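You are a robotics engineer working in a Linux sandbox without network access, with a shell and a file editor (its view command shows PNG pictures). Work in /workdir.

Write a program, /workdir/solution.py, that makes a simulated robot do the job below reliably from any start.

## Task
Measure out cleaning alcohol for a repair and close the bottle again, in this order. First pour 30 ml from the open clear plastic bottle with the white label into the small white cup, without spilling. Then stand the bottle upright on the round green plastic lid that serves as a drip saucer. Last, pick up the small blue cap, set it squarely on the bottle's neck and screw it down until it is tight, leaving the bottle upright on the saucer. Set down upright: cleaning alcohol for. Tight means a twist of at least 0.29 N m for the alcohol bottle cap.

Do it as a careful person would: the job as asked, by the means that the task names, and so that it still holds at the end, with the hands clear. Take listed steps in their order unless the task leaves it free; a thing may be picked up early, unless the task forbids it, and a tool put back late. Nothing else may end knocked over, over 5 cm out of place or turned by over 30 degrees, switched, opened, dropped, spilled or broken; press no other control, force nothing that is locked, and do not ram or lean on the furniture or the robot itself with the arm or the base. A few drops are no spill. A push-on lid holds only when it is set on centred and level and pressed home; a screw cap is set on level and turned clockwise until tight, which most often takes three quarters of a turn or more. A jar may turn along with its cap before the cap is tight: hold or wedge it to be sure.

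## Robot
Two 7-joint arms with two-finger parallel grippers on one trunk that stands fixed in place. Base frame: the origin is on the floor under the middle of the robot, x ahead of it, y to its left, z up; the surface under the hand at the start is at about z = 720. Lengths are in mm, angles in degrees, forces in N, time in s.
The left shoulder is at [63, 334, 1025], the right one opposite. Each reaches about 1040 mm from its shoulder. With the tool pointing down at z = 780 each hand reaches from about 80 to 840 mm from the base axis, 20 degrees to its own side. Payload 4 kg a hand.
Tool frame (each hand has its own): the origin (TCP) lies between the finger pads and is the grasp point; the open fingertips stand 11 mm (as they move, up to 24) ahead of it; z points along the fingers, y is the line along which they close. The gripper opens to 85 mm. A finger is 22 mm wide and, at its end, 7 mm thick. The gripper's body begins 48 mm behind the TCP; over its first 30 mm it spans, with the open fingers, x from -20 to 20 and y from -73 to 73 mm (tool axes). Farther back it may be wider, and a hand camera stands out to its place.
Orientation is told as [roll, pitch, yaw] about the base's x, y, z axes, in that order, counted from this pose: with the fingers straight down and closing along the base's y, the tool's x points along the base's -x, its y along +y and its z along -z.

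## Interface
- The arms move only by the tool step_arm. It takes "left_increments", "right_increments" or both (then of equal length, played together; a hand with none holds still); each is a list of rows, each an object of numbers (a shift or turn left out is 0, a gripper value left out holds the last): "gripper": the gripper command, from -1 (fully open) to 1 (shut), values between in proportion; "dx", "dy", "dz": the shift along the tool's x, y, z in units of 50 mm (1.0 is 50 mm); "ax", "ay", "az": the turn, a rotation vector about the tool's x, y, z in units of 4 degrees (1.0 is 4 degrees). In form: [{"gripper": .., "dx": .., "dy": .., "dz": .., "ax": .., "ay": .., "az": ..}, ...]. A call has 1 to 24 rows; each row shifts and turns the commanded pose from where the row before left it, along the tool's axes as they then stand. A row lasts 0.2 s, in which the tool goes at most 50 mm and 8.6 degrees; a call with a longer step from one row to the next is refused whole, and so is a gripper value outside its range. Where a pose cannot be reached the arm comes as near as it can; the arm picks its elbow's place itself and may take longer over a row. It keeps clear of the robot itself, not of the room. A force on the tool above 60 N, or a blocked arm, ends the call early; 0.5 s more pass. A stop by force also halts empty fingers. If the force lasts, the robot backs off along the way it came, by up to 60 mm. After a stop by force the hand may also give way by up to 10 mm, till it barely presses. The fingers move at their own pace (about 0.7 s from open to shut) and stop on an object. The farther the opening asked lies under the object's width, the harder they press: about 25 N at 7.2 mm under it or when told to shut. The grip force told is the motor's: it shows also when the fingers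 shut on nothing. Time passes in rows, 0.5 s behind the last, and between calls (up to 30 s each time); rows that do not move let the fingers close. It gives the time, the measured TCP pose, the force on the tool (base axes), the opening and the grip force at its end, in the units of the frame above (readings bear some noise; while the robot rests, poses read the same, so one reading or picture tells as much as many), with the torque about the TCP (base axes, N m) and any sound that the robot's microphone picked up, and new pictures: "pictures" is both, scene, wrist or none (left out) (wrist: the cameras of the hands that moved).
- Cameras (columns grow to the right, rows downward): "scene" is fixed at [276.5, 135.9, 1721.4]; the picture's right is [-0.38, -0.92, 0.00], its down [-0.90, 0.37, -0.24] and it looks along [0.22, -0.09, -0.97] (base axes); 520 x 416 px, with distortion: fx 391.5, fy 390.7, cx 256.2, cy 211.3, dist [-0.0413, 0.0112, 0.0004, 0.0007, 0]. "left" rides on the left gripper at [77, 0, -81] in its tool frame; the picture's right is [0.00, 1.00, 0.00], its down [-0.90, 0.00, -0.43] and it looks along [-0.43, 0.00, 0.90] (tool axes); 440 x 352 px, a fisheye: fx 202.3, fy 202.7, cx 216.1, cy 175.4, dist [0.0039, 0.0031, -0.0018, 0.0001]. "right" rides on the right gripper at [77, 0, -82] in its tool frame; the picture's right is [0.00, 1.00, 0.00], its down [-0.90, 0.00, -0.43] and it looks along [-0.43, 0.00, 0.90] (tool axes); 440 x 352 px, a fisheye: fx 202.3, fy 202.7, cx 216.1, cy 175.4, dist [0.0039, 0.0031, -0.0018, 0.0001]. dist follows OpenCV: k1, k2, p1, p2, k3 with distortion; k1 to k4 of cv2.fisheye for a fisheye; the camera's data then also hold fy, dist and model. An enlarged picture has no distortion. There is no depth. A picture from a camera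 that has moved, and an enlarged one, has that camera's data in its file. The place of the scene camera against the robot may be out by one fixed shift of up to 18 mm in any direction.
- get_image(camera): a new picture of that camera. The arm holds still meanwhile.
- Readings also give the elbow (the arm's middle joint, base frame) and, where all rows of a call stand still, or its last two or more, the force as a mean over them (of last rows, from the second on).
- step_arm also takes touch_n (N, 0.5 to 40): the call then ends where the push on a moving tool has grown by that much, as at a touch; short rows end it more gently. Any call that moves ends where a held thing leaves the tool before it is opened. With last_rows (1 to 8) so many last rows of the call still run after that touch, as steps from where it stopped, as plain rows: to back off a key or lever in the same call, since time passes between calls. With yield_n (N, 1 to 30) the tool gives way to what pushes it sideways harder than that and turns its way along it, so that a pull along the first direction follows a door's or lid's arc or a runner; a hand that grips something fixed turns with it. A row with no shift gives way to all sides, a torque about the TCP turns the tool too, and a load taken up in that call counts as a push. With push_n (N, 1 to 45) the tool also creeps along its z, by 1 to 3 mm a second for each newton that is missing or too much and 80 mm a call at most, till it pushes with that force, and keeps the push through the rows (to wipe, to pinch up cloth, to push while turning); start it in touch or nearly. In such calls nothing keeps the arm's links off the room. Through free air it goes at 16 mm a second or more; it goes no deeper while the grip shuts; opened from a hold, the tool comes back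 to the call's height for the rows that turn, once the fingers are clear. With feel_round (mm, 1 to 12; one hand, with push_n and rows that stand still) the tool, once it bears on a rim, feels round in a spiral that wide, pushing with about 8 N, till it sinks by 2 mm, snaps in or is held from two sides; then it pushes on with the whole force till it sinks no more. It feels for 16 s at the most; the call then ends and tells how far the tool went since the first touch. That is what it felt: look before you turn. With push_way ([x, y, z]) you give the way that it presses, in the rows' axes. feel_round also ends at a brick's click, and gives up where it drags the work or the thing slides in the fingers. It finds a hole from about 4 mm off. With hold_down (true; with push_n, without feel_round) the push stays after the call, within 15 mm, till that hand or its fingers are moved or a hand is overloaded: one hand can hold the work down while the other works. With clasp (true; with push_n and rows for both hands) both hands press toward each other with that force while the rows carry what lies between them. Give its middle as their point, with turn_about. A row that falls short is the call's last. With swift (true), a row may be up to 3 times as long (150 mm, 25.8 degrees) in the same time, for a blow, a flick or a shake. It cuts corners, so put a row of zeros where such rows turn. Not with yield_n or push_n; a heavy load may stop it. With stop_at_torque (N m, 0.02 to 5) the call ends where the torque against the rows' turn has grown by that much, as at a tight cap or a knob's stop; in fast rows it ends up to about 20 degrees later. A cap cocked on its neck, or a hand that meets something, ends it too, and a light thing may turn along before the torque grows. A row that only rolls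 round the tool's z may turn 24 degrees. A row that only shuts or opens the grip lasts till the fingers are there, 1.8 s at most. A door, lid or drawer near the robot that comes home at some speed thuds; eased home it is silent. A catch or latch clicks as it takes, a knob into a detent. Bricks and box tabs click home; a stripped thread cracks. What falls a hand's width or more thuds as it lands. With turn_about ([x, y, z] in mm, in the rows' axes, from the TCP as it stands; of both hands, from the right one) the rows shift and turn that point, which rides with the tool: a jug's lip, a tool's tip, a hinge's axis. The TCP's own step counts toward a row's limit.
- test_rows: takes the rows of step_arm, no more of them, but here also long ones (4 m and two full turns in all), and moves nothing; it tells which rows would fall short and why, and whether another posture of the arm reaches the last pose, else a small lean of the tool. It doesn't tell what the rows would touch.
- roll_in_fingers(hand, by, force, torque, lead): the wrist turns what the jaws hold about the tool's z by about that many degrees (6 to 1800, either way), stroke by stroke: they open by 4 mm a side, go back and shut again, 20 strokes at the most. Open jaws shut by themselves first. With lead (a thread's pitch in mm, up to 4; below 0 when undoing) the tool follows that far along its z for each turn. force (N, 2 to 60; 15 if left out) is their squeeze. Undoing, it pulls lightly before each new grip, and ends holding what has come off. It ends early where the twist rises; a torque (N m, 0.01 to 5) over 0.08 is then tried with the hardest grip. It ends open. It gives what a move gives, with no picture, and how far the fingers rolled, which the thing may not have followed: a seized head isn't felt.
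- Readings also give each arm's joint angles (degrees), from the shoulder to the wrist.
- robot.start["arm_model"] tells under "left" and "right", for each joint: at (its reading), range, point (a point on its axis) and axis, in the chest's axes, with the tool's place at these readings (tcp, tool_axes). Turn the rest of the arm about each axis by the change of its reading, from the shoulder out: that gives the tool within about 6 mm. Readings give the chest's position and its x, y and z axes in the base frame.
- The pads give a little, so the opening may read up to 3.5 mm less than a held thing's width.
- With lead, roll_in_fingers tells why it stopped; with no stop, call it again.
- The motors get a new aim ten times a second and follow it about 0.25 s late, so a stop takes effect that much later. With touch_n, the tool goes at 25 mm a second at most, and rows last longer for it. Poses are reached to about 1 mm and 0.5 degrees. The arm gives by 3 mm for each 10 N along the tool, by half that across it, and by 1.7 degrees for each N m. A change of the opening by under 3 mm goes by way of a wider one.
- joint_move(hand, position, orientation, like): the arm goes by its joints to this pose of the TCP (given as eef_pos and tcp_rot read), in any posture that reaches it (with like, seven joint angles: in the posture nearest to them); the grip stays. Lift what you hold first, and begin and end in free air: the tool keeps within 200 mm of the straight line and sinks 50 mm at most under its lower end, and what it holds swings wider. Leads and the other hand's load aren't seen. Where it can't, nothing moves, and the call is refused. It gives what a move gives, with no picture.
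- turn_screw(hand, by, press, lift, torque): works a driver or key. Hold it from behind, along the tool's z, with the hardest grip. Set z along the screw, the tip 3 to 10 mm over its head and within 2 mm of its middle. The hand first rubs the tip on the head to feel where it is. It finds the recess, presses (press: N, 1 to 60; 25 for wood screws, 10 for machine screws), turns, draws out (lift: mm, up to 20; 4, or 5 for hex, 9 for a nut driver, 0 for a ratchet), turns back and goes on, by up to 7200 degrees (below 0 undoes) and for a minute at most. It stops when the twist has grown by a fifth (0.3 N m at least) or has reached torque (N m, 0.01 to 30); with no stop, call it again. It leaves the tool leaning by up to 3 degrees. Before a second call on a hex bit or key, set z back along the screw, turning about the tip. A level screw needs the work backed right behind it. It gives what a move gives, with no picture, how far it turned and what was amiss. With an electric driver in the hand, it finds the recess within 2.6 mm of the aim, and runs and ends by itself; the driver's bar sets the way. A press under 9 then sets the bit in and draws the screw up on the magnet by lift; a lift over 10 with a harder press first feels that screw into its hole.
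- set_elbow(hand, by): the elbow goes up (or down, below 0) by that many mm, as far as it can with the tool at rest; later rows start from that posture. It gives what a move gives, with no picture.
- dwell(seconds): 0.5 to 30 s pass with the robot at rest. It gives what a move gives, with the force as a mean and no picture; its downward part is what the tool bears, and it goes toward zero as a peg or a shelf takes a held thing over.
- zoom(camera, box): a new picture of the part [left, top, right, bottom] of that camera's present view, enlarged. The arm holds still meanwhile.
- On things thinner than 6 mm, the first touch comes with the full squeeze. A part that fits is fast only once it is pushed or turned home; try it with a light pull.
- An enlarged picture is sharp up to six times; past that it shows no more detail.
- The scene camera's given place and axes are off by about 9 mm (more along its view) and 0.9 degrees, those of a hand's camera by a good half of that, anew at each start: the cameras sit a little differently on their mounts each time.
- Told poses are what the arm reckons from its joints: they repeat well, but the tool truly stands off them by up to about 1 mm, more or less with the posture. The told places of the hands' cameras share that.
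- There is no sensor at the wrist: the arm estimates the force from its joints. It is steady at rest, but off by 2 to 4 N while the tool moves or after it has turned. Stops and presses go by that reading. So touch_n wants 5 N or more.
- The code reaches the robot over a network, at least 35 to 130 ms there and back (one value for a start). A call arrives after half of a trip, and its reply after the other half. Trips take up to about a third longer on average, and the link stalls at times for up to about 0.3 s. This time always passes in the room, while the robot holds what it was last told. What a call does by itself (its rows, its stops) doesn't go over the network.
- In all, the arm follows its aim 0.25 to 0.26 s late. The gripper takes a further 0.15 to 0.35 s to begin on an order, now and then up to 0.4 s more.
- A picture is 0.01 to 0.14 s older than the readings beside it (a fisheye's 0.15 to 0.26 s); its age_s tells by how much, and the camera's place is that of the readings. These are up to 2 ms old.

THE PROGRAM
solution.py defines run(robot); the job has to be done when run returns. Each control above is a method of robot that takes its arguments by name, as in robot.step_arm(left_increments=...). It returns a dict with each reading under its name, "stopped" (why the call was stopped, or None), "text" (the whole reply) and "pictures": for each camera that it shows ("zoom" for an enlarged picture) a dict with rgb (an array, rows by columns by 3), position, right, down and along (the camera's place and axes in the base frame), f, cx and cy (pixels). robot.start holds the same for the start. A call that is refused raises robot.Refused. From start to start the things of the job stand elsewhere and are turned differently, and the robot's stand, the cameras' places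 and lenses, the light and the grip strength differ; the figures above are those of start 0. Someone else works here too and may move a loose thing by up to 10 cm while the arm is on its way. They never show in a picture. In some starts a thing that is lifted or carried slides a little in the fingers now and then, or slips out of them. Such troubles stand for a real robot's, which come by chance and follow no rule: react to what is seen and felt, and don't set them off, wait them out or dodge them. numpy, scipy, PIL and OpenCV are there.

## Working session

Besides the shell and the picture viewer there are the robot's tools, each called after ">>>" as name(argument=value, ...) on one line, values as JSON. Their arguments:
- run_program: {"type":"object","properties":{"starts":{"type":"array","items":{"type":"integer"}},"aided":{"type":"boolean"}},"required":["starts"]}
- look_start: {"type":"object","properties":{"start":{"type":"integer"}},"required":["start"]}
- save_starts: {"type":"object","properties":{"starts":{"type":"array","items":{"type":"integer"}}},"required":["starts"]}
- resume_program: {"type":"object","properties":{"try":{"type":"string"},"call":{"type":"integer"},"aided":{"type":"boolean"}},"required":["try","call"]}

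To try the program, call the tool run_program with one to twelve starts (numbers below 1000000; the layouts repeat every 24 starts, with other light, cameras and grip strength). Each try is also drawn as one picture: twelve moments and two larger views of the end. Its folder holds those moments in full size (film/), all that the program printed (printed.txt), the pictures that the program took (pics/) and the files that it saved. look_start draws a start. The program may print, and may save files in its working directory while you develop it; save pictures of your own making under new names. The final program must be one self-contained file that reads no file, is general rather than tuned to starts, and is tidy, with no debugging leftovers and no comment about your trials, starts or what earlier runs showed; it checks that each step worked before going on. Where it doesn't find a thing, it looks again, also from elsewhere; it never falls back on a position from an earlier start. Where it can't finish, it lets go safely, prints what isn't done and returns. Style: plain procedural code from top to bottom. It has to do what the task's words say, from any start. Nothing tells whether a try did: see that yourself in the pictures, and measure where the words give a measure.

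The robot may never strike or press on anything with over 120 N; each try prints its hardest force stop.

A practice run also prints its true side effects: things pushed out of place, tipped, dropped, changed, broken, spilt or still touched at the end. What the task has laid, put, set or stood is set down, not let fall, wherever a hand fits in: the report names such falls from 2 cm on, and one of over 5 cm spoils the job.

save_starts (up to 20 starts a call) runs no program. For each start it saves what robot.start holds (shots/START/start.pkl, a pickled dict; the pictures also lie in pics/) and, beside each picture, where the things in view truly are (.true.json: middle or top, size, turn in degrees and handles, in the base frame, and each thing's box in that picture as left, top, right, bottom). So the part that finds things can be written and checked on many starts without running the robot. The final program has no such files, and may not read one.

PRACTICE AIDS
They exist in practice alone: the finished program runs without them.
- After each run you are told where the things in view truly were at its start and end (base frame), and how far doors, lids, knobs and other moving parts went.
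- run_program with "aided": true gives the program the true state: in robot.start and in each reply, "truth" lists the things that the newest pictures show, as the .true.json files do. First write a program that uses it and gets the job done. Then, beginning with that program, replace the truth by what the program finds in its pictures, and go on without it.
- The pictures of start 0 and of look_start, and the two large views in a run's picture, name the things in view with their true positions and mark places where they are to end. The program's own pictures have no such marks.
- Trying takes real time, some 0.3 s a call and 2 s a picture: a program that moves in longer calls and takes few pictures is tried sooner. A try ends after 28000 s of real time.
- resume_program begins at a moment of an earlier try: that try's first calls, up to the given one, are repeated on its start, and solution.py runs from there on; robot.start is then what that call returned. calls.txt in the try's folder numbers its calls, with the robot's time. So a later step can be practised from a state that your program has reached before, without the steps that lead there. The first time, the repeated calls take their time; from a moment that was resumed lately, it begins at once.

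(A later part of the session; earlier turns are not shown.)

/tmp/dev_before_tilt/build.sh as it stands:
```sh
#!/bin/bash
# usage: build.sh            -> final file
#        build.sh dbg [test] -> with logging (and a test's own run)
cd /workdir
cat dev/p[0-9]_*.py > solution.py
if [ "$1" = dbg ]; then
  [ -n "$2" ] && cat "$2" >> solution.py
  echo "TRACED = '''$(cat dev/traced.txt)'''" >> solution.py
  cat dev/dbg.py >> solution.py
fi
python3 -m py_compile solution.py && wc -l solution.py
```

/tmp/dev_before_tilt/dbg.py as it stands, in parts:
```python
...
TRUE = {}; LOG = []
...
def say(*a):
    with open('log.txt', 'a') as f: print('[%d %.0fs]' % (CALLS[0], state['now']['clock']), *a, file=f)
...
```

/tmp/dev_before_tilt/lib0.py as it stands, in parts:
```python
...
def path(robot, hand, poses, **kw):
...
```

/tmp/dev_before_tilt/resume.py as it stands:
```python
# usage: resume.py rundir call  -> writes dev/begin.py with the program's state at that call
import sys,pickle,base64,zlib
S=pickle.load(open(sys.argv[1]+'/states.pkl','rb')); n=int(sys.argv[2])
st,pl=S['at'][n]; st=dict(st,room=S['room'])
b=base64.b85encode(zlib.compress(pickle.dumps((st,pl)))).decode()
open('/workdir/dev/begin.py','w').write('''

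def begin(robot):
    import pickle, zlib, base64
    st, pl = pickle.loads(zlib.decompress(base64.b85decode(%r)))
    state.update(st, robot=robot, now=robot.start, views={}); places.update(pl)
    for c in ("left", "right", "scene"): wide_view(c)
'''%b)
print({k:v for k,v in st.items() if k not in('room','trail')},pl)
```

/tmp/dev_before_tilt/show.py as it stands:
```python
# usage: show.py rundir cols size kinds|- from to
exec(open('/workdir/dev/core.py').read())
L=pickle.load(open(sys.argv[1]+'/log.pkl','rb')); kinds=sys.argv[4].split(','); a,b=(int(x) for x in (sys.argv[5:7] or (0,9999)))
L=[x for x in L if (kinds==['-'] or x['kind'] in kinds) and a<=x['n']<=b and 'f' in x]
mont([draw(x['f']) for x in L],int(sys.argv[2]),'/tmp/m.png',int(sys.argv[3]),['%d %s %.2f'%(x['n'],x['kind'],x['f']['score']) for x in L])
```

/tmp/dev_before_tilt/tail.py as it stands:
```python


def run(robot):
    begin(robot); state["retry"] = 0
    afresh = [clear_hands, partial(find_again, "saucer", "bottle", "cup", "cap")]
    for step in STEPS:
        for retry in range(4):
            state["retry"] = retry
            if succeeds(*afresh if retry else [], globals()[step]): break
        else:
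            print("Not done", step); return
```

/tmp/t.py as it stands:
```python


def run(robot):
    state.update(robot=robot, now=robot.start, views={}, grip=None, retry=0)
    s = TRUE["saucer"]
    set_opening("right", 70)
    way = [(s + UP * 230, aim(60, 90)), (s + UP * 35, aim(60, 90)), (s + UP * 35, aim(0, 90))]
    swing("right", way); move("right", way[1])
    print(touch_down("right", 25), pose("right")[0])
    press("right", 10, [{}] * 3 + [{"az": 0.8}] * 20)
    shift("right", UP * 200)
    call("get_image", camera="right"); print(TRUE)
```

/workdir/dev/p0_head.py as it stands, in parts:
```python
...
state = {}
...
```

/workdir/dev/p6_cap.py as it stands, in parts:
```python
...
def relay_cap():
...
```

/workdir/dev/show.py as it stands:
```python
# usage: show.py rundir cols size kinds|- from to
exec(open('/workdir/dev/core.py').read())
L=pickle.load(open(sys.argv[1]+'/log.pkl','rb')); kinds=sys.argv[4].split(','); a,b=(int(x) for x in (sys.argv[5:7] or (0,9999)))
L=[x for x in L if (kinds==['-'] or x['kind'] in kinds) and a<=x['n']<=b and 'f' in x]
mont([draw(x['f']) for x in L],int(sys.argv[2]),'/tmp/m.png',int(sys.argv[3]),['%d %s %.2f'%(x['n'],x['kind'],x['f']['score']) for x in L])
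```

```bash
cd /workdir; python3 - <<'E'
import pickle,glob,os
for d in sorted(glob.glob('/workdir/runs/0[234]*')):
    if not os.path.exists(d+'/states.pkl'): continue
    try: S=pickle.load(open(d+'/states.pkl','rb'))['at']
    except Exception as e: continue
    up=[n for n,(st,pl) in S.items() if st.get('upturned')]
    if up: print(d,up[0],up[-1],{k:v.round().tolist() for k,v in S[up[0]][1].items()})
E
grep -n "180)" runs/0[234]*/log.txt | cut -d: -f1 | uniq -c; cut -c1-140 runs/041_start4/log.txt | awk -F'[[ ]' '$2>=262 && $2<=480' | grep -v "fit bottle\|fit ucap\|set_out\|come_near" | head -70
```

```text
/workdir/runs/027_start0 70 227 {'bottle': [399.0, 192.0, 720.0], 'cup': [650.0, 239.0, 720.0], 'saucer': [747.0, 25.0, 720.0], 'cap': [549.0, -105.0, 720.0]}
      2 runs/027_start0/log.txt
[263 296s] stopped: step_arm stopped in row 15 (right hand): the force on the tool changed by as much as was asked; the commanded pose now 
[263 296s] touch [ 0.5 -1.5 -0.1]
[264 300s] pinched [-0.6 -1.   0.3] 27.3 2.2
[267 304s] stopped: step_arm stopped in row 11 (right hand): the held thing left the tool; the commanded pose is now the measured one
[267 304s] >> clear_hands
[280 331s] >> find_again saucer bottle cup cap
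[283 336s]   fit saucer 0.73 [ 702.  -137.1  719.6] d=544 from guess [-0.4  1.4] ERR [-0.   0.9 -0.4]
[285 336s]   fit cup 0.78 [667.1 271.3 720.5] d=461 from guess [-0.7 -1.4] ERR [-0.9  0.3  0.5]
[286 336s]   fit cap 0.04 [ 533.1 -170.9  719.1] d=516 from guess [ -2.7 -19.6] ERR [-127.9   26.1   -0.9]
[286 336s] >> search left cap [680.  60. 720.]
[288 336s]   fit cap 0.98 [ 663.4 -199.4  714.1] d=568 from guess [ 3.4 -7.4] ERR [ 2.4 -2.4 -5.9]
[289 343s] >> close_bottle
[289 343s] >> ready_cap
[289 343s] >> relay_cap
[289 343s] >> clear_hands
[289 343s] >> free_saucer
[289 343s] >> take_bottle
[317 366s]   held 0.66 slid [ 0.9 -0.6  0.5] swung [ 0.2 -0.9 -0. ] tcp in thing [-2.9  0.8 49.3]
[317 366s] >> put_bottle_aside 170
[317 366s] >> carry a free spot
[323 370s]   held 0.63 slid [-0.1 -0.6  0.1] swung [ 0.2  0.1 -0. ] tcp in thing [-2.8  0.8 49.2]
[323 370s] >> set_bottle_down [700.   35.5 720. ]
[326 372s]   held 0.63 slid [ 0.3 -0.6 -0.2] swung [ 0.2 -0.  -0. ] tcp in thing [-3.1  0.8 49.4]
[330 376s] stopped: step_arm stopped in row 13 (left hand): the force on the tool changed by as much as was asked; the commanded pose now l
[331 376s]   held 0.63 slid [-0.2 -0.8  0. ] swung [ 0.2 -0.  -0. ] tcp in thing [-2.9  0.9 49.4]
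[335 382s] >> clear_hands
[341 393s] >> pinch_cap right
[347 404s]   fit cap 0.99 [ 662.3 -197.7  719.7] d=217 from guess [-1.1  1.7] ERR [ 1.3 -0.7 -0.3]
[349 406s]   fit cap 0.98 [ 662.4 -198.3  719.3] d=217 from guess [ 0.1 -0.6] ERR [ 1.4 -1.3 -0.7]
[352 408s]   fit cap 0.98 [ 662.1 -198.9  719.9] d=150 from guess [-0.3 -0.6] ERR [ 1.1 -1.9 -0.1]
[354 410s]   fit cap 0.98 [ 662.4 -199.   719.9] d=150 from guess [ 0.3 -0.1] ERR [ 1.4 -2.  -0.1]
[362 417s] stopped: step_arm stopped in row 15 (right hand): the force on the tool changed by as much as was asked; the commanded pose now 
[362 417s] touch [ 0.2  0.2 -0.2]
[363 420s] pinched [0.7 0.6 0.3] 27.6 4.6
[368 426s] stopped: step_arm stopped in row 11 (right hand): the force on the tool changed by as much as was asked; the commanded pose now 
[376 433s]   fit cap 0.99 [ 700.2 -301.4  718.7] d=213 from guess [ 1.2 -1.8] ERR [ 1.2 -2.4 -1.3]
[378 434s]   fit cap 0.99 [ 700.  -300.3  719.9] d=211 from guess [-0.3  1.1] ERR [ 1.  -1.3 -0.1]
[378 434s] >> clear_hands
[384 443s] >> stand_bottle_on_saucer
[384 443s] >> take_bottle
[406 464s]   held 0.64 slid [ 0.8 -1.6  0.6] swung [-0.1 -0.5  0. ] tcp in thing [-3.4  1.6 49. ]
[406 464s] >> carry the saucer
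[412 468s]   held 0.61 slid [-0.2 -1.3  0.1] swung [-0.2  0.  -0. ] tcp in thing [-3.2  1.2 48.9]
[413 468s]   fit saucer 0.65 [ 702.3 -139.   720.1] d=231 from guess [ 0.4 -1.9] ERR [ 0.3 -1.   0.1]
[415 470s]   fit saucer 0.65 [ 702.4 -138.6  719.6] d=232 from guess [0.1 0.4] ERR [ 0.4 -0.6 -0.4]
[415 470s] >> set_bottle_down [ 700.4 -132.6  723. ]
[418 473s]   held 0.65 slid [-0.5 -0.8 -0.3] swung [-0.  -0.2  0. ] tcp in thing [-2.5  0.8 49.2]
[422 478s] stopped: step_arm stopped in row 16 (left hand): the force on the tool changed by as much as was asked; the commanded pose now l
[423 478s]   held 0.65 slid [-0.2 -0.8  0.2] swung [ 0.1  0.1 -0. ] tcp in thing [-2.4  0.8 49. ]
[431 486s]   fit saucer 0.73 [ 702.4 -138.6  720.4] d=271 from guess [-0.1 -0. ] ERR [ 0.4 -0.6  0.4]
[432 488s] >> stand_bottle_on_saucer
[456 514s] >> pick_up_cap
[456 514s] >> pinch_cap right
[462 524s]   fit cap 0.98 [ 699.9 -300.7  719.8] d=214 from guess [-0.  -0.4] ERR [ 0.9 -1.7 -0.2]
[464 526s]   fit cap 0.98 [ 699.7 -300.8  719.9] d=214 from guess [-0.2 -0.1] ERR [ 0.7 -1.8 -0.1]
[467 528s]   fit cap 0.98 [ 700.2 -301.3  719.4] d=150 from guess [ 0.5 -0.5] ERR [ 1.2 -2.3 -0.6]
[469 530s]   fit cap 0.98 [ 700.1 -301.1  719.3] d=150 from guess [-0.1  0.2] ERR [ 1.1 -2.1 -0.7]
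[477 536s] stopped: step_arm stopped in row 15 (right hand): the force on the tool changed by as much as was asked; the commanded pose now 
[477 536s] touch [-0.3 -0.4 -0.1]
[478 540s] pinched [-0.  -0.6  0.3] 27.6 2.9
```

```bash
cd /workdir; for s in 21 10 7 20; do grep -m1 ">> close_bottle" runs/041_start$s/log.txt; done; cat > dev/tflip.py <<'E'
def upset():
    global relaying_options
    plain = relaying_options
    def forced(hand):
        state["upturned"] = True
        return list(plain(hand))
    relaying_options = forced
    try: relay_cap()
    finally: relaying_options = plain
    print("upset", state["upturned"], TRUE["cap"], TRUE["cap_"])
def report(): print("now", state["upturned"], TRUE["cap"], TRUE["cap_"])
STEPS = ["upset", "ready_cap", "report"]
E
N=$(grep -m1 ">> close_bottle" runs/041_start21/log.txt | sed -E 's/\[([0-9]+).*/\1/'); python3 dev/resume.py runs/041_start21 $N >/dev/null; cat dev/begin.py dev/tflip.py dev/tail.py > /tmp/t.py; dev/build.sh dbg /tmp/t.py
```

```text
[184 206s] >> close_bottle
[210 254s] >> close_bottle
[186 203s] >> close_bottle
[208 242s] >> close_bottle
1652 solution.py
```

>>> resume_program(try="041_start21", call=184, aided=true)

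```text
start 21: the program ran to its end; ended at 361 s after 98 calls; force stops 0; side effects: none; picture: runs/043_start21/film.png
truly, at the start (base frame, mm): cleaning alcohol bottle middle [341.0, 205.0, 777.0], turned -148.0 degrees; parts washing cup middle [502.0, 219.0, 745.0], turned -137.0 degrees; green plastic lid middle [571.0, 79.0, 724.0], turned 155.0 degrees; alcohol bottle cap middle [450.0, -150.0, 721.0], turned 90.0 degrees; blackened fuse middle [450.0, -300.0, 723.0], turned 100.0 degrees; glass fuse middle [400.0, -300.0, 723.0], turned 100.0 degrees
truly, at the end (base frame, mm): cleaning alcohol bottle middle [568.0, 85.0, 780.0], turned -145.0 degrees; parts washing cup middle [502.0, 219.0, 745.0], turned -137.0 degrees; green plastic lid middle [571.0, 79.0, 724.0], turned 155.0 degrees; dusting brush middle [498.0, -415.0, 724.0], turned 10.0 degrees; grey 9 V battery middle [528.0, -500.0, 728.0], turned -180.0 degrees; blue 9 V battery middle [528.0, -540.0, 728.0], turned -180.0 degrees; blackened fuse middle [450.0, -300.0, 723.0], turned 100.0 degrees; sorting tray middle [380.0, -540.0, 731.0], turned 90.0 degrees; glass fuse middle [400.0, -300.0, 723.0], turned 100.0 degrees; alcohol bottle cap middle [558.0, -139.0, 721.0], turned 4.0 degrees
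truly, parts that move: spares drawer slides from 0 (shut) to 280 (open) mm: 0 at the start, 0 to 0 on the way, 0 at the end; tool drawer slides from 0 (shut) to 280 (open) mm: 0 at the start, 0 to 0 on the way, 0 at the end
upset True [ 522. -181.  720.] (171.0, 180)
now False [ 558. -139.  720.] (4.0, 0)
```

```bash
cd /workdir; cut -c1-150 runs/043_start21/log.txt | grep -v "fit bottle\|set_out\|come_near" | head -90; python3 dev/show.py runs/043_start21 8 190 cap
```

```text
[3 206s] >> relay_cap
[3 206s] >> clear_hands
[9 222s] >> pinch_cap left
[15 236s]   fit cap 0.99 [ 450.4 -148.9  720.8] d=211 from guess [1.4 1.6] ERR [0.4 1.1 0.8]
[15 236s]   fit ucap 0.44 [ 451.5 -139.5  726.4] d=201 from guess [ 2.5 11. ]
[17 238s]   fit cap 0.99 [ 450.6 -148.9  720.8] d=211 from guess [ 0.1 -0. ] ERR [0.6 1.1 0.8]
[17 238s]   fit ucap 0.42 [ 450.8 -145.   715. ] d=214 from guess [0.4 3.9]
[20 240s]   fit cap 0.98 [ 449.6 -149.6  720.2] d=150 from guess [-1.  -0.7] ERR [-0.4  0.4  0.2]
[20 240s]   fit ucap 0.38 [ 450.2 -147.7  713.4] d=156 from guess [-0.4  1.2]
[22 242s]   fit cap 0.98 [ 450.3 -149.5  720.7] d=150 from guess [0.7 0.2] ERR [0.3 0.5 0.7]
[22 242s]   fit ucap 0.34 [ 451.1 -145.7  722.4] d=147 from guess [1.5 3.9]
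[26 247s] stopped: step_arm stopped in row 14 (left hand): the force on the tool changed by as much as was asked; the commanded pose now l
[26 247s] touch [-0.1  0.1 -0.2]
[27 250s] pinched [-0.3 -0.2  0.1] 27.6 3.6
[34 266s] stopped: step_arm stopped in row 13 (left hand): the force on the tool changed by as much as was asked; the commanded pose now l
[42 272s]   fit cap 0.82 [ 526.3 -181.5  719.9] d=211 from guess [ 5.1 -2.6] ERR [ 4.3 -0.5 -0.1]
[42 272s]   fit ucap 0.95 [ 520.8 -179.8  720.5] d=209 from guess [-0.5 -0.9]
[44 274s]   fit cap 0.80 [ 526.7 -181.1  720.8] d=210 from guess [ 5.9 -1.3] ERR [ 4.7 -0.1  0.8]
[44 274s]   fit ucap 0.95 [ 521.1 -179.4  721.3] d=208 from guess [0.3 0.4]
[44 274s] >> clear_hands
[46 277s] SHORT left hand would fall short: row 1 (row 1: joint 4 at its end (1 is at the shoulder); short by 78.0 mm and 16.0 degrees; no clear postu
[47 277s] SHORT left hand would fall short: row 1 (row 1: joint 4 at its end (1 is at the shoulder); short by 50.0 mm and 9.0 degrees; no clear postur
[52 287s] >> ready_cap
[52 287s] >> relay_cap
[52 287s] >> clear_hands
[54 293s] >> pinch_cap right
[60 308s]   fit cap 0.83 [ 525.6 -176.9  719.6] d=207 from guess [4.5 2.5] ERR [ 3.6  4.1 -0.4]
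[60 308s]   fit ucap 0.93 [ 521.  -183.1  718.9] d=204 from guess [-0.1 -3.7]
[62 309s]   fit cap 0.84 [ 525.  -176.3  720.5] d=207 from guess [4.  6.8] ERR [3.  4.7 0.5]
[62 309s]   fit ucap 0.93 [ 520.6 -182.3  719.5] d=204 from guess [-0.4  0.8]
[65 312s]   fit cap 0.72 [ 523.5 -179.6  723.7] d=139 from guess [2.9 2.7] ERR [1.5 1.4 3.7]
[65 312s]   fit ucap 0.81 [ 521.2 -181.9  719.7] d=141 from guess [0.6 0.4]
[67 313s]   fit cap 0.73 [ 523.  -180.1  723.6] d=139 from guess [1.8 1.8] ERR [1.  0.9 3.6]
[67 313s]   fit ucap 0.81 [ 520.7 -182.4  719.6] d=141 from guess [-0.5 -0.5]
[71 318s] stopped: step_arm stopped in row 14 (right hand): the force on the tool changed by as much as was asked; the commanded pose now 
[71 318s] touch [-0.9 -0.1  0.1]
[72 321s] pinched [ 0.  -0.8  0.4] 27.6 3.4
[79 336s] stopped: step_arm stopped in row 15 (right hand): the force on the tool changed by as much as was asked; the commanded pose now 
[87 342s]   fit cap 0.98 [ 556.2 -137.2  719. ] d=206 from guess [-3.4  5.9] ERR [-1.8  1.8 -1. ]
[87 342s]   fit ucap 0.45 [ 557.4 -141.   715.9] d=207 from guess [-2.2  2. ]
[89 344s]   fit cap 0.98 [ 556.8 -138.2  720.1] d=204 from guess [ 0.6 -1.1] ERR [-1.2  0.8  0.1]
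[89 344s]   fit ucap 0.48 [ 558.2 -142.   716.8] d=206 from guess [ 2.  -4.8]
[91 346s]   fit cap 0.98 [ 556.8 -138.2  719.8] d=204 from guess [0.  0.1] ERR [-1.2  0.8 -0.2]
[91 346s]   fit ucap 0.48 [ 558.4 -141.8  716.2] d=206 from guess [ 1.6 -3.5]
[91 346s] >> clear_hands
[97 359s] >> stand_bottle_on_saucer
[98 361s] END {'bottle': array([568.,  85., 723.]), 'bottle_': (-145.0, 0), 'cup': array([502., 219., 720.]), 'cup_': (-137.0, 0), 'saucer': array([57
```

```bash
cd /workdir; cat > dev/build.sh <<'E'
#!/bin/bash
# usage: build.sh            -> final file
#        build.sh dbg [test] -> with logging (and a test's own run)
cd /workdir
if [ "$1" = dbg ]; then
  cat dev/p[0-9]_*.py > solution.py
  [ -n "$2" ] && cat "$2" >> solution.py
  echo "TRACED = '''$(cat dev/traced.txt)'''" >> solution.py
  cat dev/dbg.py >> solution.py
else
  cat dev/p[0-9]_*.py | grep -v '^ *say(' > solution.py
fi
python3 -m py_compile solution.py && wc -l solution.py
E
dev/build.sh dbg; du -sh runs; df -h /workdir | tail -1
```

```text
1622 solution.py
4.6G	runs
/dev/vda        252G  6.3G   75G   8% /
```

>>> run_program(starts=[48,49,50,51,52,53,54,55,56,57,58,59], aided=true)

```text
start 48: the program ran to its end; ended at 491 s after 373 calls; force stops 0; side effects: none; picture: runs/044_start48/film.png
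truly, at the start (base frame, mm): cleaning alcohol bottle middle [400.0, 193.0, 777.0], turned 6.0 degrees; parts washing cup middle [651.0, 241.0, 745.0], turned -153.0 degrees; green plastic lid middle [748.0, 26.0, 724.0], turned 176.0 degrees; alcohol bottle cap middle [550.0, -105.0, 721.0], turned 90.0 degrees; glass fuse middle [500.0, -255.0, 723.0], turned 100.0 degrees; blackened fuse middle [550.0, -255.0, 723.0], turned 100.0 degrees
truly, at the end (base frame, mm): cleaning alcohol bottle middle [745.0, 35.0, 780.0], turned 24.0 degrees; parts washing cup middle [651.0, 241.0, 745.0], turned -153.0 degrees; green plastic lid middle [748.0, 27.0, 724.0], turned -180.0 degrees; dusting brush middle [548.0, -415.0, 724.0], turned 10.0 degrees; sorting tray middle [430.0, -540.0, 731.0], turned 90.0 degrees; grey 9 V battery middle [578.0, -500.0, 728.0], turned -180.0 degrees; blue 9 V battery middle [578.0, -540.0, 728.0], turned -180.0 degrees; glass fuse middle [500.0, -255.0, 723.0], turned 100.0 degrees; blackened fuse middle [550.0, -255.0, 723.0], turned 100.0 degrees
truly, parts that move: spares drawer slides from 0 (shut) to 280 (open) mm: 0 at the start, 0 to 0 on the way, 0 at the end; tool drawer slides from 0 (shut) to 280 (open) mm: 0 at the start, 0 to 0 on the way, 0 at the end
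The cup holds 28.0 ml.
The cap sits squarely and took a twist of 0.42 N m.
The job is done.

start 49: the program ran to its end; ended at 451 s after 355 calls; force stops 0; side effects: none; picture: runs/044_start49/film.png
truly, at the start (base frame, mm): cleaning alcohol bottle middle [549.0, -128.0, 777.0], turned 138.0 degrees; parts washing cup middle [787.0, 231.0, 745.0], turned -5.0 degrees; green plastic lid middle [772.0, 88.0, 724.0], turned -125.0 degrees; dusting brush middle [548.0, -415.0, 724.0], turned 10.0 degrees; alcohol bottle cap middle [651.0, -150.0, 721.0], turned 90.0 degrees; grey 9 V battery middle [578.0, -500.0, 728.0], turned -180.0 degrees; sorting tray middle [430.0, -540.0, 731.0], turned 90.0 degrees; blue 9 V battery middle [578.0, -540.0, 728.0], turned -180.0 degrees
truly, at the end (base frame, mm): cleaning alcohol bottle middle [772.0, 92.0, 780.0], turned -175.0 degrees; parts washing cup middle [787.0, 231.0, 745.0], turned -5.0 degrees; green plastic lid middle [773.0, 86.0, 724.0], turned -124.0 degrees; dusting brush middle [548.0, -415.0, 724.0], turned 10.0 degrees; sorting tray middle [430.0, -540.0, 731.0], turned 90.0 degrees; grey 9 V battery middle [578.0, -500.0, 728.0], turned -180.0 degrees; blue 9 V battery middle [578.0, -540.0, 728.0], turned -180.0 degrees; blackened fuse middle [651.0, -300.0, 723.0], turned 100.0 degrees
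truly, parts that move: spares drawer slides from 0 (shut) to 280 (open) mm: 0 at the start, 0 to 0 on the way, 0 at the end
The cup holds 29.9 ml.
The cap sits squarely and took a twist of 0.42 N m.
The job is done.

start 50: the program ran to its end; ended at 557 s after 482 calls; force stops 0; side effects: none; picture: runs/044_start50/film.png
truly, at the start (base frame, mm): cleaning alcohol bottle middle [488.0, 195.0, 777.0], turned 130.0 degrees; parts washing cup middle [649.0, 183.0, 745.0], turned 58.0 degrees; green plastic lid middle [926.0, 74.0, 724.0], turned 48.0 degrees; alcohol bottle cap middle [600.0, -43.0, 721.0], turned 90.0 degrees; blackened fuse middle [600.0, -193.0, 723.0], turned 100.0 degrees; dusting brush middle [598.0, -365.0, 724.0], turned 10.0 degrees
truly, at the end (base frame, mm): cleaning alcohol bottle middle [959.0, -14.0, 780.0], turned 148.0 degrees; parts washing cup middle [649.0, 183.0, 745.0], turned 58.0 degrees; green plastic lid middle [958.0, -20.0, 724.0], turned 35.0 degrees; sorting tray middle [480.0, -490.0, 731.0], turned 90.0 degrees; grey 9 V battery middle [628.0, -450.0, 728.0], turned -180.0 degrees; dusting brush middle [598.0, -365.0, 724.0], turned 10.0 degrees; blue 9 V battery middle [628.0, -490.0, 728.0], turned -180.0 degrees; blackened fuse middle [600.0, -193.0, 723.0], turned 100.0 degrees
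truly, parts that move: spares drawer slides from 0 (shut) to 280 (open) mm: 0 at the start, 0 to 0 on the way, 0 at the end
The cup holds 32.7 ml.
The cap sits squarely and took a twist of 0.42 N m.
The job is done.

start 51: the program ran to its end; ended at 395 s after 317 calls; force stops 0; side effects: none; picture: runs/044_start51/film.png
truly, at the start (base frame, mm): cleaning alcohol bottle middle [405.0, -212.0, 777.0], turned -64.0 degrees; parts washing cup middle [552.0, 176.0, 745.0], turned -50.0 degrees; green plastic lid middle [602.0, 36.0, 724.0], turned -139.0 degrees; blackened fuse middle [455.0, -350.0, 723.0], turned 100.0 degrees; alcohol bottle cap middle [455.0, -200.0, 721.0], turned 90.0 degrees; dusting brush middle [498.0, -465.0, 724.0], turned 10.0 degrees; grey 9 V battery middle [528.0, -550.0, 728.0], turned -180.0 degrees; sorting tray middle [380.0, -590.0, 731.0], turned 90.0 degrees; blue 9 V battery middle [528.0, -590.0, 728.0], turned -180.0 degrees
truly, at the end (base frame, mm): cleaning alcohol bottle middle [599.0, 41.0, 780.0], turned 8.0 degrees; parts washing cup middle [552.0, 176.0, 745.0], turned -50.0 degrees; green plastic lid middle [600.0, 35.0, 724.0], turned -140.0 degrees; dusting brush middle [498.0, -465.0, 724.0], turned 10.0 degrees; grey 9 V battery middle [528.0, -550.0, 728.0], turned -180.0 degrees; blue 9 V battery middle [528.0, -590.0, 728.0], turned -180.0 degrees; sorting tray middle [380.0, -590.0, 731.0], turned 90.0 degrees; alcohol bottle cap middle [599.0, 41.0, 840.0], turned 159.0 degrees
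truly, parts that move: spares drawer slides from 0 (shut) to 280 (open) mm: 0 at the start, 0 to 0 on the way, 0 at the end
The cup holds 31.8 ml.
The cap sits squarely and took a twist of 0.42 N m.
The job is done.

start 52: the program ran to its end; ended at 497 s after 418 calls; force stops 0; side effects: none; picture: runs/044_start52/film.png
truly, at the start (base frame, mm): cleaning alcohol bottle middle [457.0, -228.0, 777.0], turned 3.0 degrees; parts washing cup middle [668.0, 271.0, 745.0], turned 16.0 degrees; green plastic lid middle [753.0, -100.0, 724.0], turned 136.0 degrees; glass fuse middle [483.0, -300.0, 723.0], turned 100.0 degrees; blackened fuse middle [533.0, -300.0, 723.0], turned 100.0 degrees; dusting brush middle [498.0, -415.0, 724.0], turned 10.0 degrees; grey 9 V battery middle [528.0, -500.0, 728.0], turned -180.0 degrees; alcohol bottle cap middle [533.0, -150.0, 721.0], turned 90.0 degrees; sorting tray middle [380.0, -540.0, 731.0], turned 90.0 degrees; blue 9 V battery middle [528.0, -540.0, 728.0], turned -180.0 degrees
truly, at the end (base frame, mm): cleaning alcohol bottle middle [754.0, -94.0, 780.0], turned 60.0 degrees; parts washing cup middle [668.0, 271.0, 745.0], turned 16.0 degrees; green plastic lid middle [754.0, -102.0, 724.0], turned 137.0 degrees; dusting brush middle [498.0, -415.0, 724.0], turned 10.0 degrees; grey 9 V battery middle [528.0, -500.0, 728.0], turned -180.0 degrees; blue 9 V battery middle [528.0, -540.0, 728.0], turned -180.0 degrees; glass fuse middle [483.0, -300.0, 723.0], turned 100.0 degrees; sorting tray middle [380.0, -540.0, 731.0], turned 90.0 degrees; blackened fuse middle [533.0, -300.0, 723.0], turned 100.0 degrees
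truly, parts that move: spares drawer slides from 0 (shut) to 280 (open) mm: 0 at the start, 0 to 0 on the way, 0 at the end; tool drawer slides from 0 (shut) to 280 (open) mm: 0 at the start, 0 to 0 on the way, 0 at the end
The cup holds 29.0 ml.
The cap sits squarely and took a twist of 0.42 N m.
The job is done.

start 53: the program ran to its end; ended at 467 s after 387 calls; force stops 0; side effects: none; picture: runs/044_start53/film.png
truly, at the start (base frame, mm): cleaning alcohol bottle middle [299.0, 235.0, 777.0], turned -122.0 degrees; parts washing cup middle [660.0, 317.0, 745.0], turned 6.0 degrees; green plastic lid middle [703.0, 170.0, 724.0], turned 107.0 degrees; alcohol bottle cap middle [500.0, 30.0, 721.0], turned 90.0 degrees
truly, at the end (base frame, mm): cleaning alcohol bottle middle [699.0, 177.0, 780.0], turned -85.0 degrees; parts washing cup middle [660.0, 317.0, 745.0], turned 6.0 degrees; green plastic lid middle [701.0, 168.0, 724.0], turned 99.0 degrees; grey 9 V battery middle [528.0, -450.0, 728.0], turned -180.0 degrees; blue 9 V battery middle [528.0, -490.0, 728.0], turned -180.0 degrees; dusting brush middle [498.0, -365.0, 724.0], turned 10.0 degrees; sorting tray middle [380.0, -490.0, 731.0], turned 90.0 degrees; alcohol bottle cap middle [699.0, 177.0, 840.0], turned -163.0 degrees; glass fuse middle [450.0, -120.0, 723.0], turned 100.0 degrees; blackened fuse middle [500.0, -120.0, 723.0], turned 100.0 degrees
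truly, parts that move: spares drawer slides from 0 (shut) to 280 (open) mm: 0 at the start, 0 to 0 on the way, 0 at the end
The cup holds 28.5 ml.
The cap sits squarely and took a twist of 0.42 N m.
The job is done.

start 54: the program ran to its end; ended at 532 s after 403 calls; force stops 0; side effects: none; picture: runs/044_start54/film.png
truly, at the start (base frame, mm): cleaning alcohol bottle middle [758.0, 154.0, 777.0], turned 83.0 degrees; parts washing cup middle [1003.0, 45.0, 745.0], turned 155.0 degrees; green plastic lid middle [984.0, 187.0, 724.0], turned 53.0 degrees; dusting brush middle [598.0, -415.0, 724.0], turned 10.0 degrees; alcohol bottle cap middle [784.0, -150.0, 721.0], turned 90.0 degrees; blackened fuse middle [784.0, -300.0, 723.0], turned 100.0 degrees
truly, at the end (base frame, mm): cleaning alcohol bottle middle [976.0, 191.0, 780.0], turned 38.0 degrees; parts washing cup middle [1003.0, 45.0, 745.0], turned 155.0 degrees; green plastic lid middle [977.0, 185.0, 724.0], turned 47.0 degrees; sorting tray middle [480.0, -540.0, 731.0], turned 90.0 degrees; dusting brush middle [598.0, -415.0, 724.0], turned 10.0 degrees; grey 9 V battery middle [628.0, -500.0, 728.0], turned -180.0 degrees; blue 9 V battery middle [628.0, -540.0, 728.0], turned -180.0 degrees; glass fuse middle [734.0, -300.0, 723.0], turned 100.0 degrees
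truly, parts that move: spares drawer slides from 0 (shut) to 280 (open) mm: 0 at the start, 0 to 0 on the way, 0 at the end
The cup holds 30.8 ml.
The cap sits squarely and took a twist of 0.42 N m.
The job is done.

start 55: the program ran to its end; ended at 381 s after 312 calls; force stops 0; side effects: none; picture: runs/044_start55/film.png
truly, at the start (base frame, mm): cleaning alcohol bottle middle [342.0, -88.0, 777.0], turned 106.0 degrees; parts washing cup middle [462.0, 93.0, 745.0], turned -110.0 degrees; green plastic lid middle [668.0, -93.0, 724.0], turned 161.0 degrees; blackened fuse middle [362.0, -300.0, 723.0], turned 100.0 degrees; dusting brush middle [498.0, -415.0, 724.0], turned 10.0 degrees; glass fuse middle [312.0, -300.0, 723.0], turned 100.0 degrees; alcohol bottle cap middle [362.0, -150.0, 721.0], turned 90.0 degrees; grey 9 V battery middle [528.0, -500.0, 728.0], turned -180.0 degrees; blue 9 V battery middle [528.0, -540.0, 728.0], turned -180.0 degrees; sorting tray middle [380.0, -540.0, 731.0], turned 90.0 degrees
truly, at the end (base frame, mm): cleaning alcohol bottle middle [668.0, -87.0, 780.0], turned 143.0 degrees; parts washing cup middle [462.0, 93.0, 745.0], turned -110.0 degrees; green plastic lid middle [668.0, -93.0, 724.0], turned 161.0 degrees; dusting brush middle [498.0, -415.0, 724.0], turned 10.0 degrees; grey 9 V battery middle [528.0, -500.0, 728.0], turned -180.0 degrees; blue 9 V battery middle [528.0, -540.0, 728.0], turned -180.0 degrees; sorting tray middle [380.0, -540.0, 731.0], turned 90.0 degrees; blackened fuse middle [362.0, -300.0, 723.0], turned 100.0 degrees; glass fuse middle [312.0, -300.0, 723.0], turned 100.0 degrees; alcohol bottle cap middle [668.0, -87.0, 840.0], turned 114.0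 degrees
truly, parts that move: spares drawer slides from 0 (shut) to 280 (open) mm: 0 at the start, 0 to 0 on the way, 0 at the end; tool drawer slides from 0 (shut) to 280 (open) mm: 0 at the start, 0 to 0 on the way, 0 at the end
The cup holds 33.6 ml.
The cap sits squarely and took a twist of 0.42 N m.
The job is done.

start 56: the program ran to its end; ended at 617 s after 477 calls; force stops 0; side effects: none; picture: runs/044_start56/film.png
truly, at the start (base frame, mm): cleaning alcohol bottle middle [493.0, 62.0, 777.0], turned -145.0 degrees; parts washing cup middle [531.0, 407.0, 745.0], turned 166.0 degrees; green plastic lid middle [842.0, -182.0, 724.0], turned -50.0 degrees; alcohol bottle cap middle [651.0, -100.0, 721.0], turned 90.0 degrees; dusting brush middle [498.0, -365.0, 724.0], turned 10.0 degrees; blackened fuse middle [651.0, -250.0, 723.0], turned 100.0 degrees
truly, at the end (base frame, mm): cleaning alcohol bottle middle [835.0, -175.0, 780.0], turned -130.0 degrees; parts washing cup middle [531.0, 407.0, 745.0], turned 166.0 degrees; green plastic lid middle [838.0, -180.0, 724.0], turned -25.0 degrees; grey 9 V battery middle [528.0, -450.0, 728.0], turned -180.0 degrees; blue 9 V battery middle [528.0, -490.0, 728.0], turned -180.0 degrees; dusting brush middle [498.0, -365.0, 724.0], turned 10.0 degrees; sorting tray middle [380.0, -490.0, 731.0], turned 90.0 degrees; blackened fuse middle [651.0, -250.0, 723.0], turned 100.0 degrees
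truly, parts that move: spares drawer slides from 0 (shut) to 280 (open) mm: 0 at the start, 0 to 0 on the way, 0 at the end; tool drawer slides from 0 (shut) to 280 (open) mm: 0 at the start, 0 to 0 on the way, 0 at the end
The cup holds 32.2 ml.
The cap sits squarely and took a twist of 0.42 N m.
The job is done.

start 57: the program ran to its end; ended at 543 s after 424 calls; force stops 0; side effects: none; picture: runs/044_start57/film.png
truly, at the start (base frame, mm): cleaning alcohol bottle middle [454.0, 64.0, 777.0], turned -16.0 degrees; parts washing cup middle [765.0, 137.0, 745.0], turned -102.0 degrees; green plastic lid middle [884.0, -227.0, 724.0], turned 168.0 degrees; alcohol bottle cap middle [608.0, -200.0, 721.0], turned 90.0 degrees
truly, at the end (base frame, mm): cleaning alcohol bottle middle [880.0, -222.0, 780.0], turned 47.0 degrees; parts washing cup middle [765.0, 137.0, 745.0], turned -102.0 degrees; green plastic lid middle [880.0, -228.0, 724.0], turned 157.0 degrees; dusting brush middle [548.0, -465.0, 724.0], turned 10.0 degrees; glass fuse middle [558.0, -350.0, 723.0], turned 100.0 degrees; sorting tray middle [430.0, -590.0, 731.0], turned 90.0 degrees; grey 9 V battery middle [578.0, -550.0, 728.0], turned -180.0 degrees; blackened fuse middle [608.0, -350.0, 723.0], turned 100.0 degrees; blue 9 V battery middle [578.0, -590.0, 728.0], turned -180.0 degrees
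truly, parts that move: spares drawer slides from 0 (shut) to 280 (open) mm: 0 at the start, 0 to 0 on the way, 0 at the end; tool drawer slides from 0 (shut) to 280 (open) mm: 0 at the start, 0 to 0 on the way, 0 at the end
The cup holds 31.3 ml.
The cap sits squarely and took a twist of 0.42 N m.
The job is done.

start 58: the program ran to its end; ended at 470 s after 380 calls; force stops 0; side effects: none; picture: runs/044_start58/film.png
truly, at the start (base frame, mm): cleaning alcohol bottle middle [448.0, 0.0, 777.0], turned -8.0 degrees; parts washing cup middle [588.0, 377.0, 745.0], turned 9.0 degrees; green plastic lid middle [845.0, 36.0, 724.0], turned -13.0 degrees; alcohol bottle cap middle [634.0, -100.0, 721.0], turned 90.0 degrees; blackened fuse middle [634.0, -250.0, 723.0], turned 100.0 degrees; dusting brush middle [498.0, -365.0, 724.0], turned 10.0 degrees
truly, at the end (base frame, mm): cleaning alcohol bottle middle [837.0, 39.0, 780.0], turned 7.0 degrees; parts washing cup middle [588.0, 377.0, 745.0], turned 9.0 degrees; green plastic lid middle [840.0, 31.0, 724.0], turned -25.0 degrees; grey 9 V battery middle [528.0, -450.0, 728.0], turned -180.0 degrees; blue 9 V battery middle [528.0, -490.0, 728.0], turned -180.0 degrees; dusting brush middle [498.0, -365.0, 724.0], turned 10.0 degrees; sorting tray middle [380.0, -490.0, 731.0], turned 90.0 degrees; blackened fuse middle [634.0, -250.0, 723.0], turned 100.0 degrees
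truly, parts that move: spares drawer slides from 0 (shut) to 280 (open) mm: 0 at the start, 0 to 0 on the way, 0 at the end; tool drawer slides from 0 (shut) to 280 (open) mm: 0 at the start, 0 to 0 on the way, 0 at the end
The cup holds 30.8 ml.
The cap sits squarely and took a twist of 0.42 N m.
The job is done.

start 59: the program ran to its end; ended at 483 s after 384 calls; force stops 0; side effects: none; picture: runs/044_start59/film.png
truly, at the start (base frame, mm): cleaning alcohol bottle middle [527.0, 172.0, 777.0], turned -117.0 degrees; parts washing cup middle [529.0, 371.0, 745.0], turned 24.0 degrees; green plastic lid middle [833.0, 223.0, 724.0], turned -102.0 degrees; alcohol bottle cap middle [686.0, -100.0, 721.0], turned 90.0 degrees
truly, at the end (base frame, mm): cleaning alcohol bottle middle [829.0, 222.0, 780.0], turned 131.0 degrees; parts washing cup middle [529.0, 371.0, 745.0], turned 24.0 degrees; green plastic lid middle [832.0, 216.0, 724.0], turned -115.0 degrees; grey 9 V battery middle [528.0, -450.0, 728.0], turned -180.0 degrees; blue 9 V battery middle [528.0, -490.0, 728.0], turned -180.0 degrees; dusting brush middle [498.0, -365.0, 724.0], turned 10.0 degrees; sorting tray middle [380.0, -490.0, 731.0], turned 90.0 degrees; glass fuse middle [636.0, -250.0, 723.0], turned 100.0 degrees; blackened fuse middle [686.0, -250.0, 723.0], turned 100.0 degrees
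truly, parts that move: spares drawer slides from 0 (shut) to 280 (open) mm: 0 at the start, 0 to 0 on the way, 0 at the end
The cup holds 30.8 ml.
The cap sits squarely and took a twist of 0.42 N m.
The job is done.
```

```bash
cd /workdir; ls; ls dev; cat dev/build.sh; ls runs | tail -5
```

```text
__pycache__
dev
pics
runs
shots
solution.py
start0
begin.py
build.sh
core.py
dbg.py
ed.py
level.py
lib0.py
mock.py
mont.py
p0_head.py
p1_motion.py
p2_vision.py
p3_find.py
p4_slide.py
p5_bottle.py
p6_cap.py
p7_main.py
resume.py
shapefit.py
show.py
sum.sh
t1.py
t2.py
t3.py
t4.py
t5.py
t6.py
tail.py
tflip.py
traced.txt
#!/bin/bash
# usage: build.sh            -> final file
#        build.sh dbg [test] -> with logging (and a test's own run)
cd /workdir
if [ "$1" = dbg ]; then
  cat dev/p[0-9]_*.py > solution.py
  [ -n "$2" ] && cat "$2" >> solution.py
  echo "TRACED = '''$(cat dev/traced.txt)'''" >> solution.py
  cat dev/dbg.py >> solution.py
else
  cat dev/p[0-9]_*.py | grep -v '^ *say(' > solution.py
fi
python3 -m py_compile solution.py && wc -l solution.py
044_start55
044_start56
044_start57
044_start58
044_start59
```

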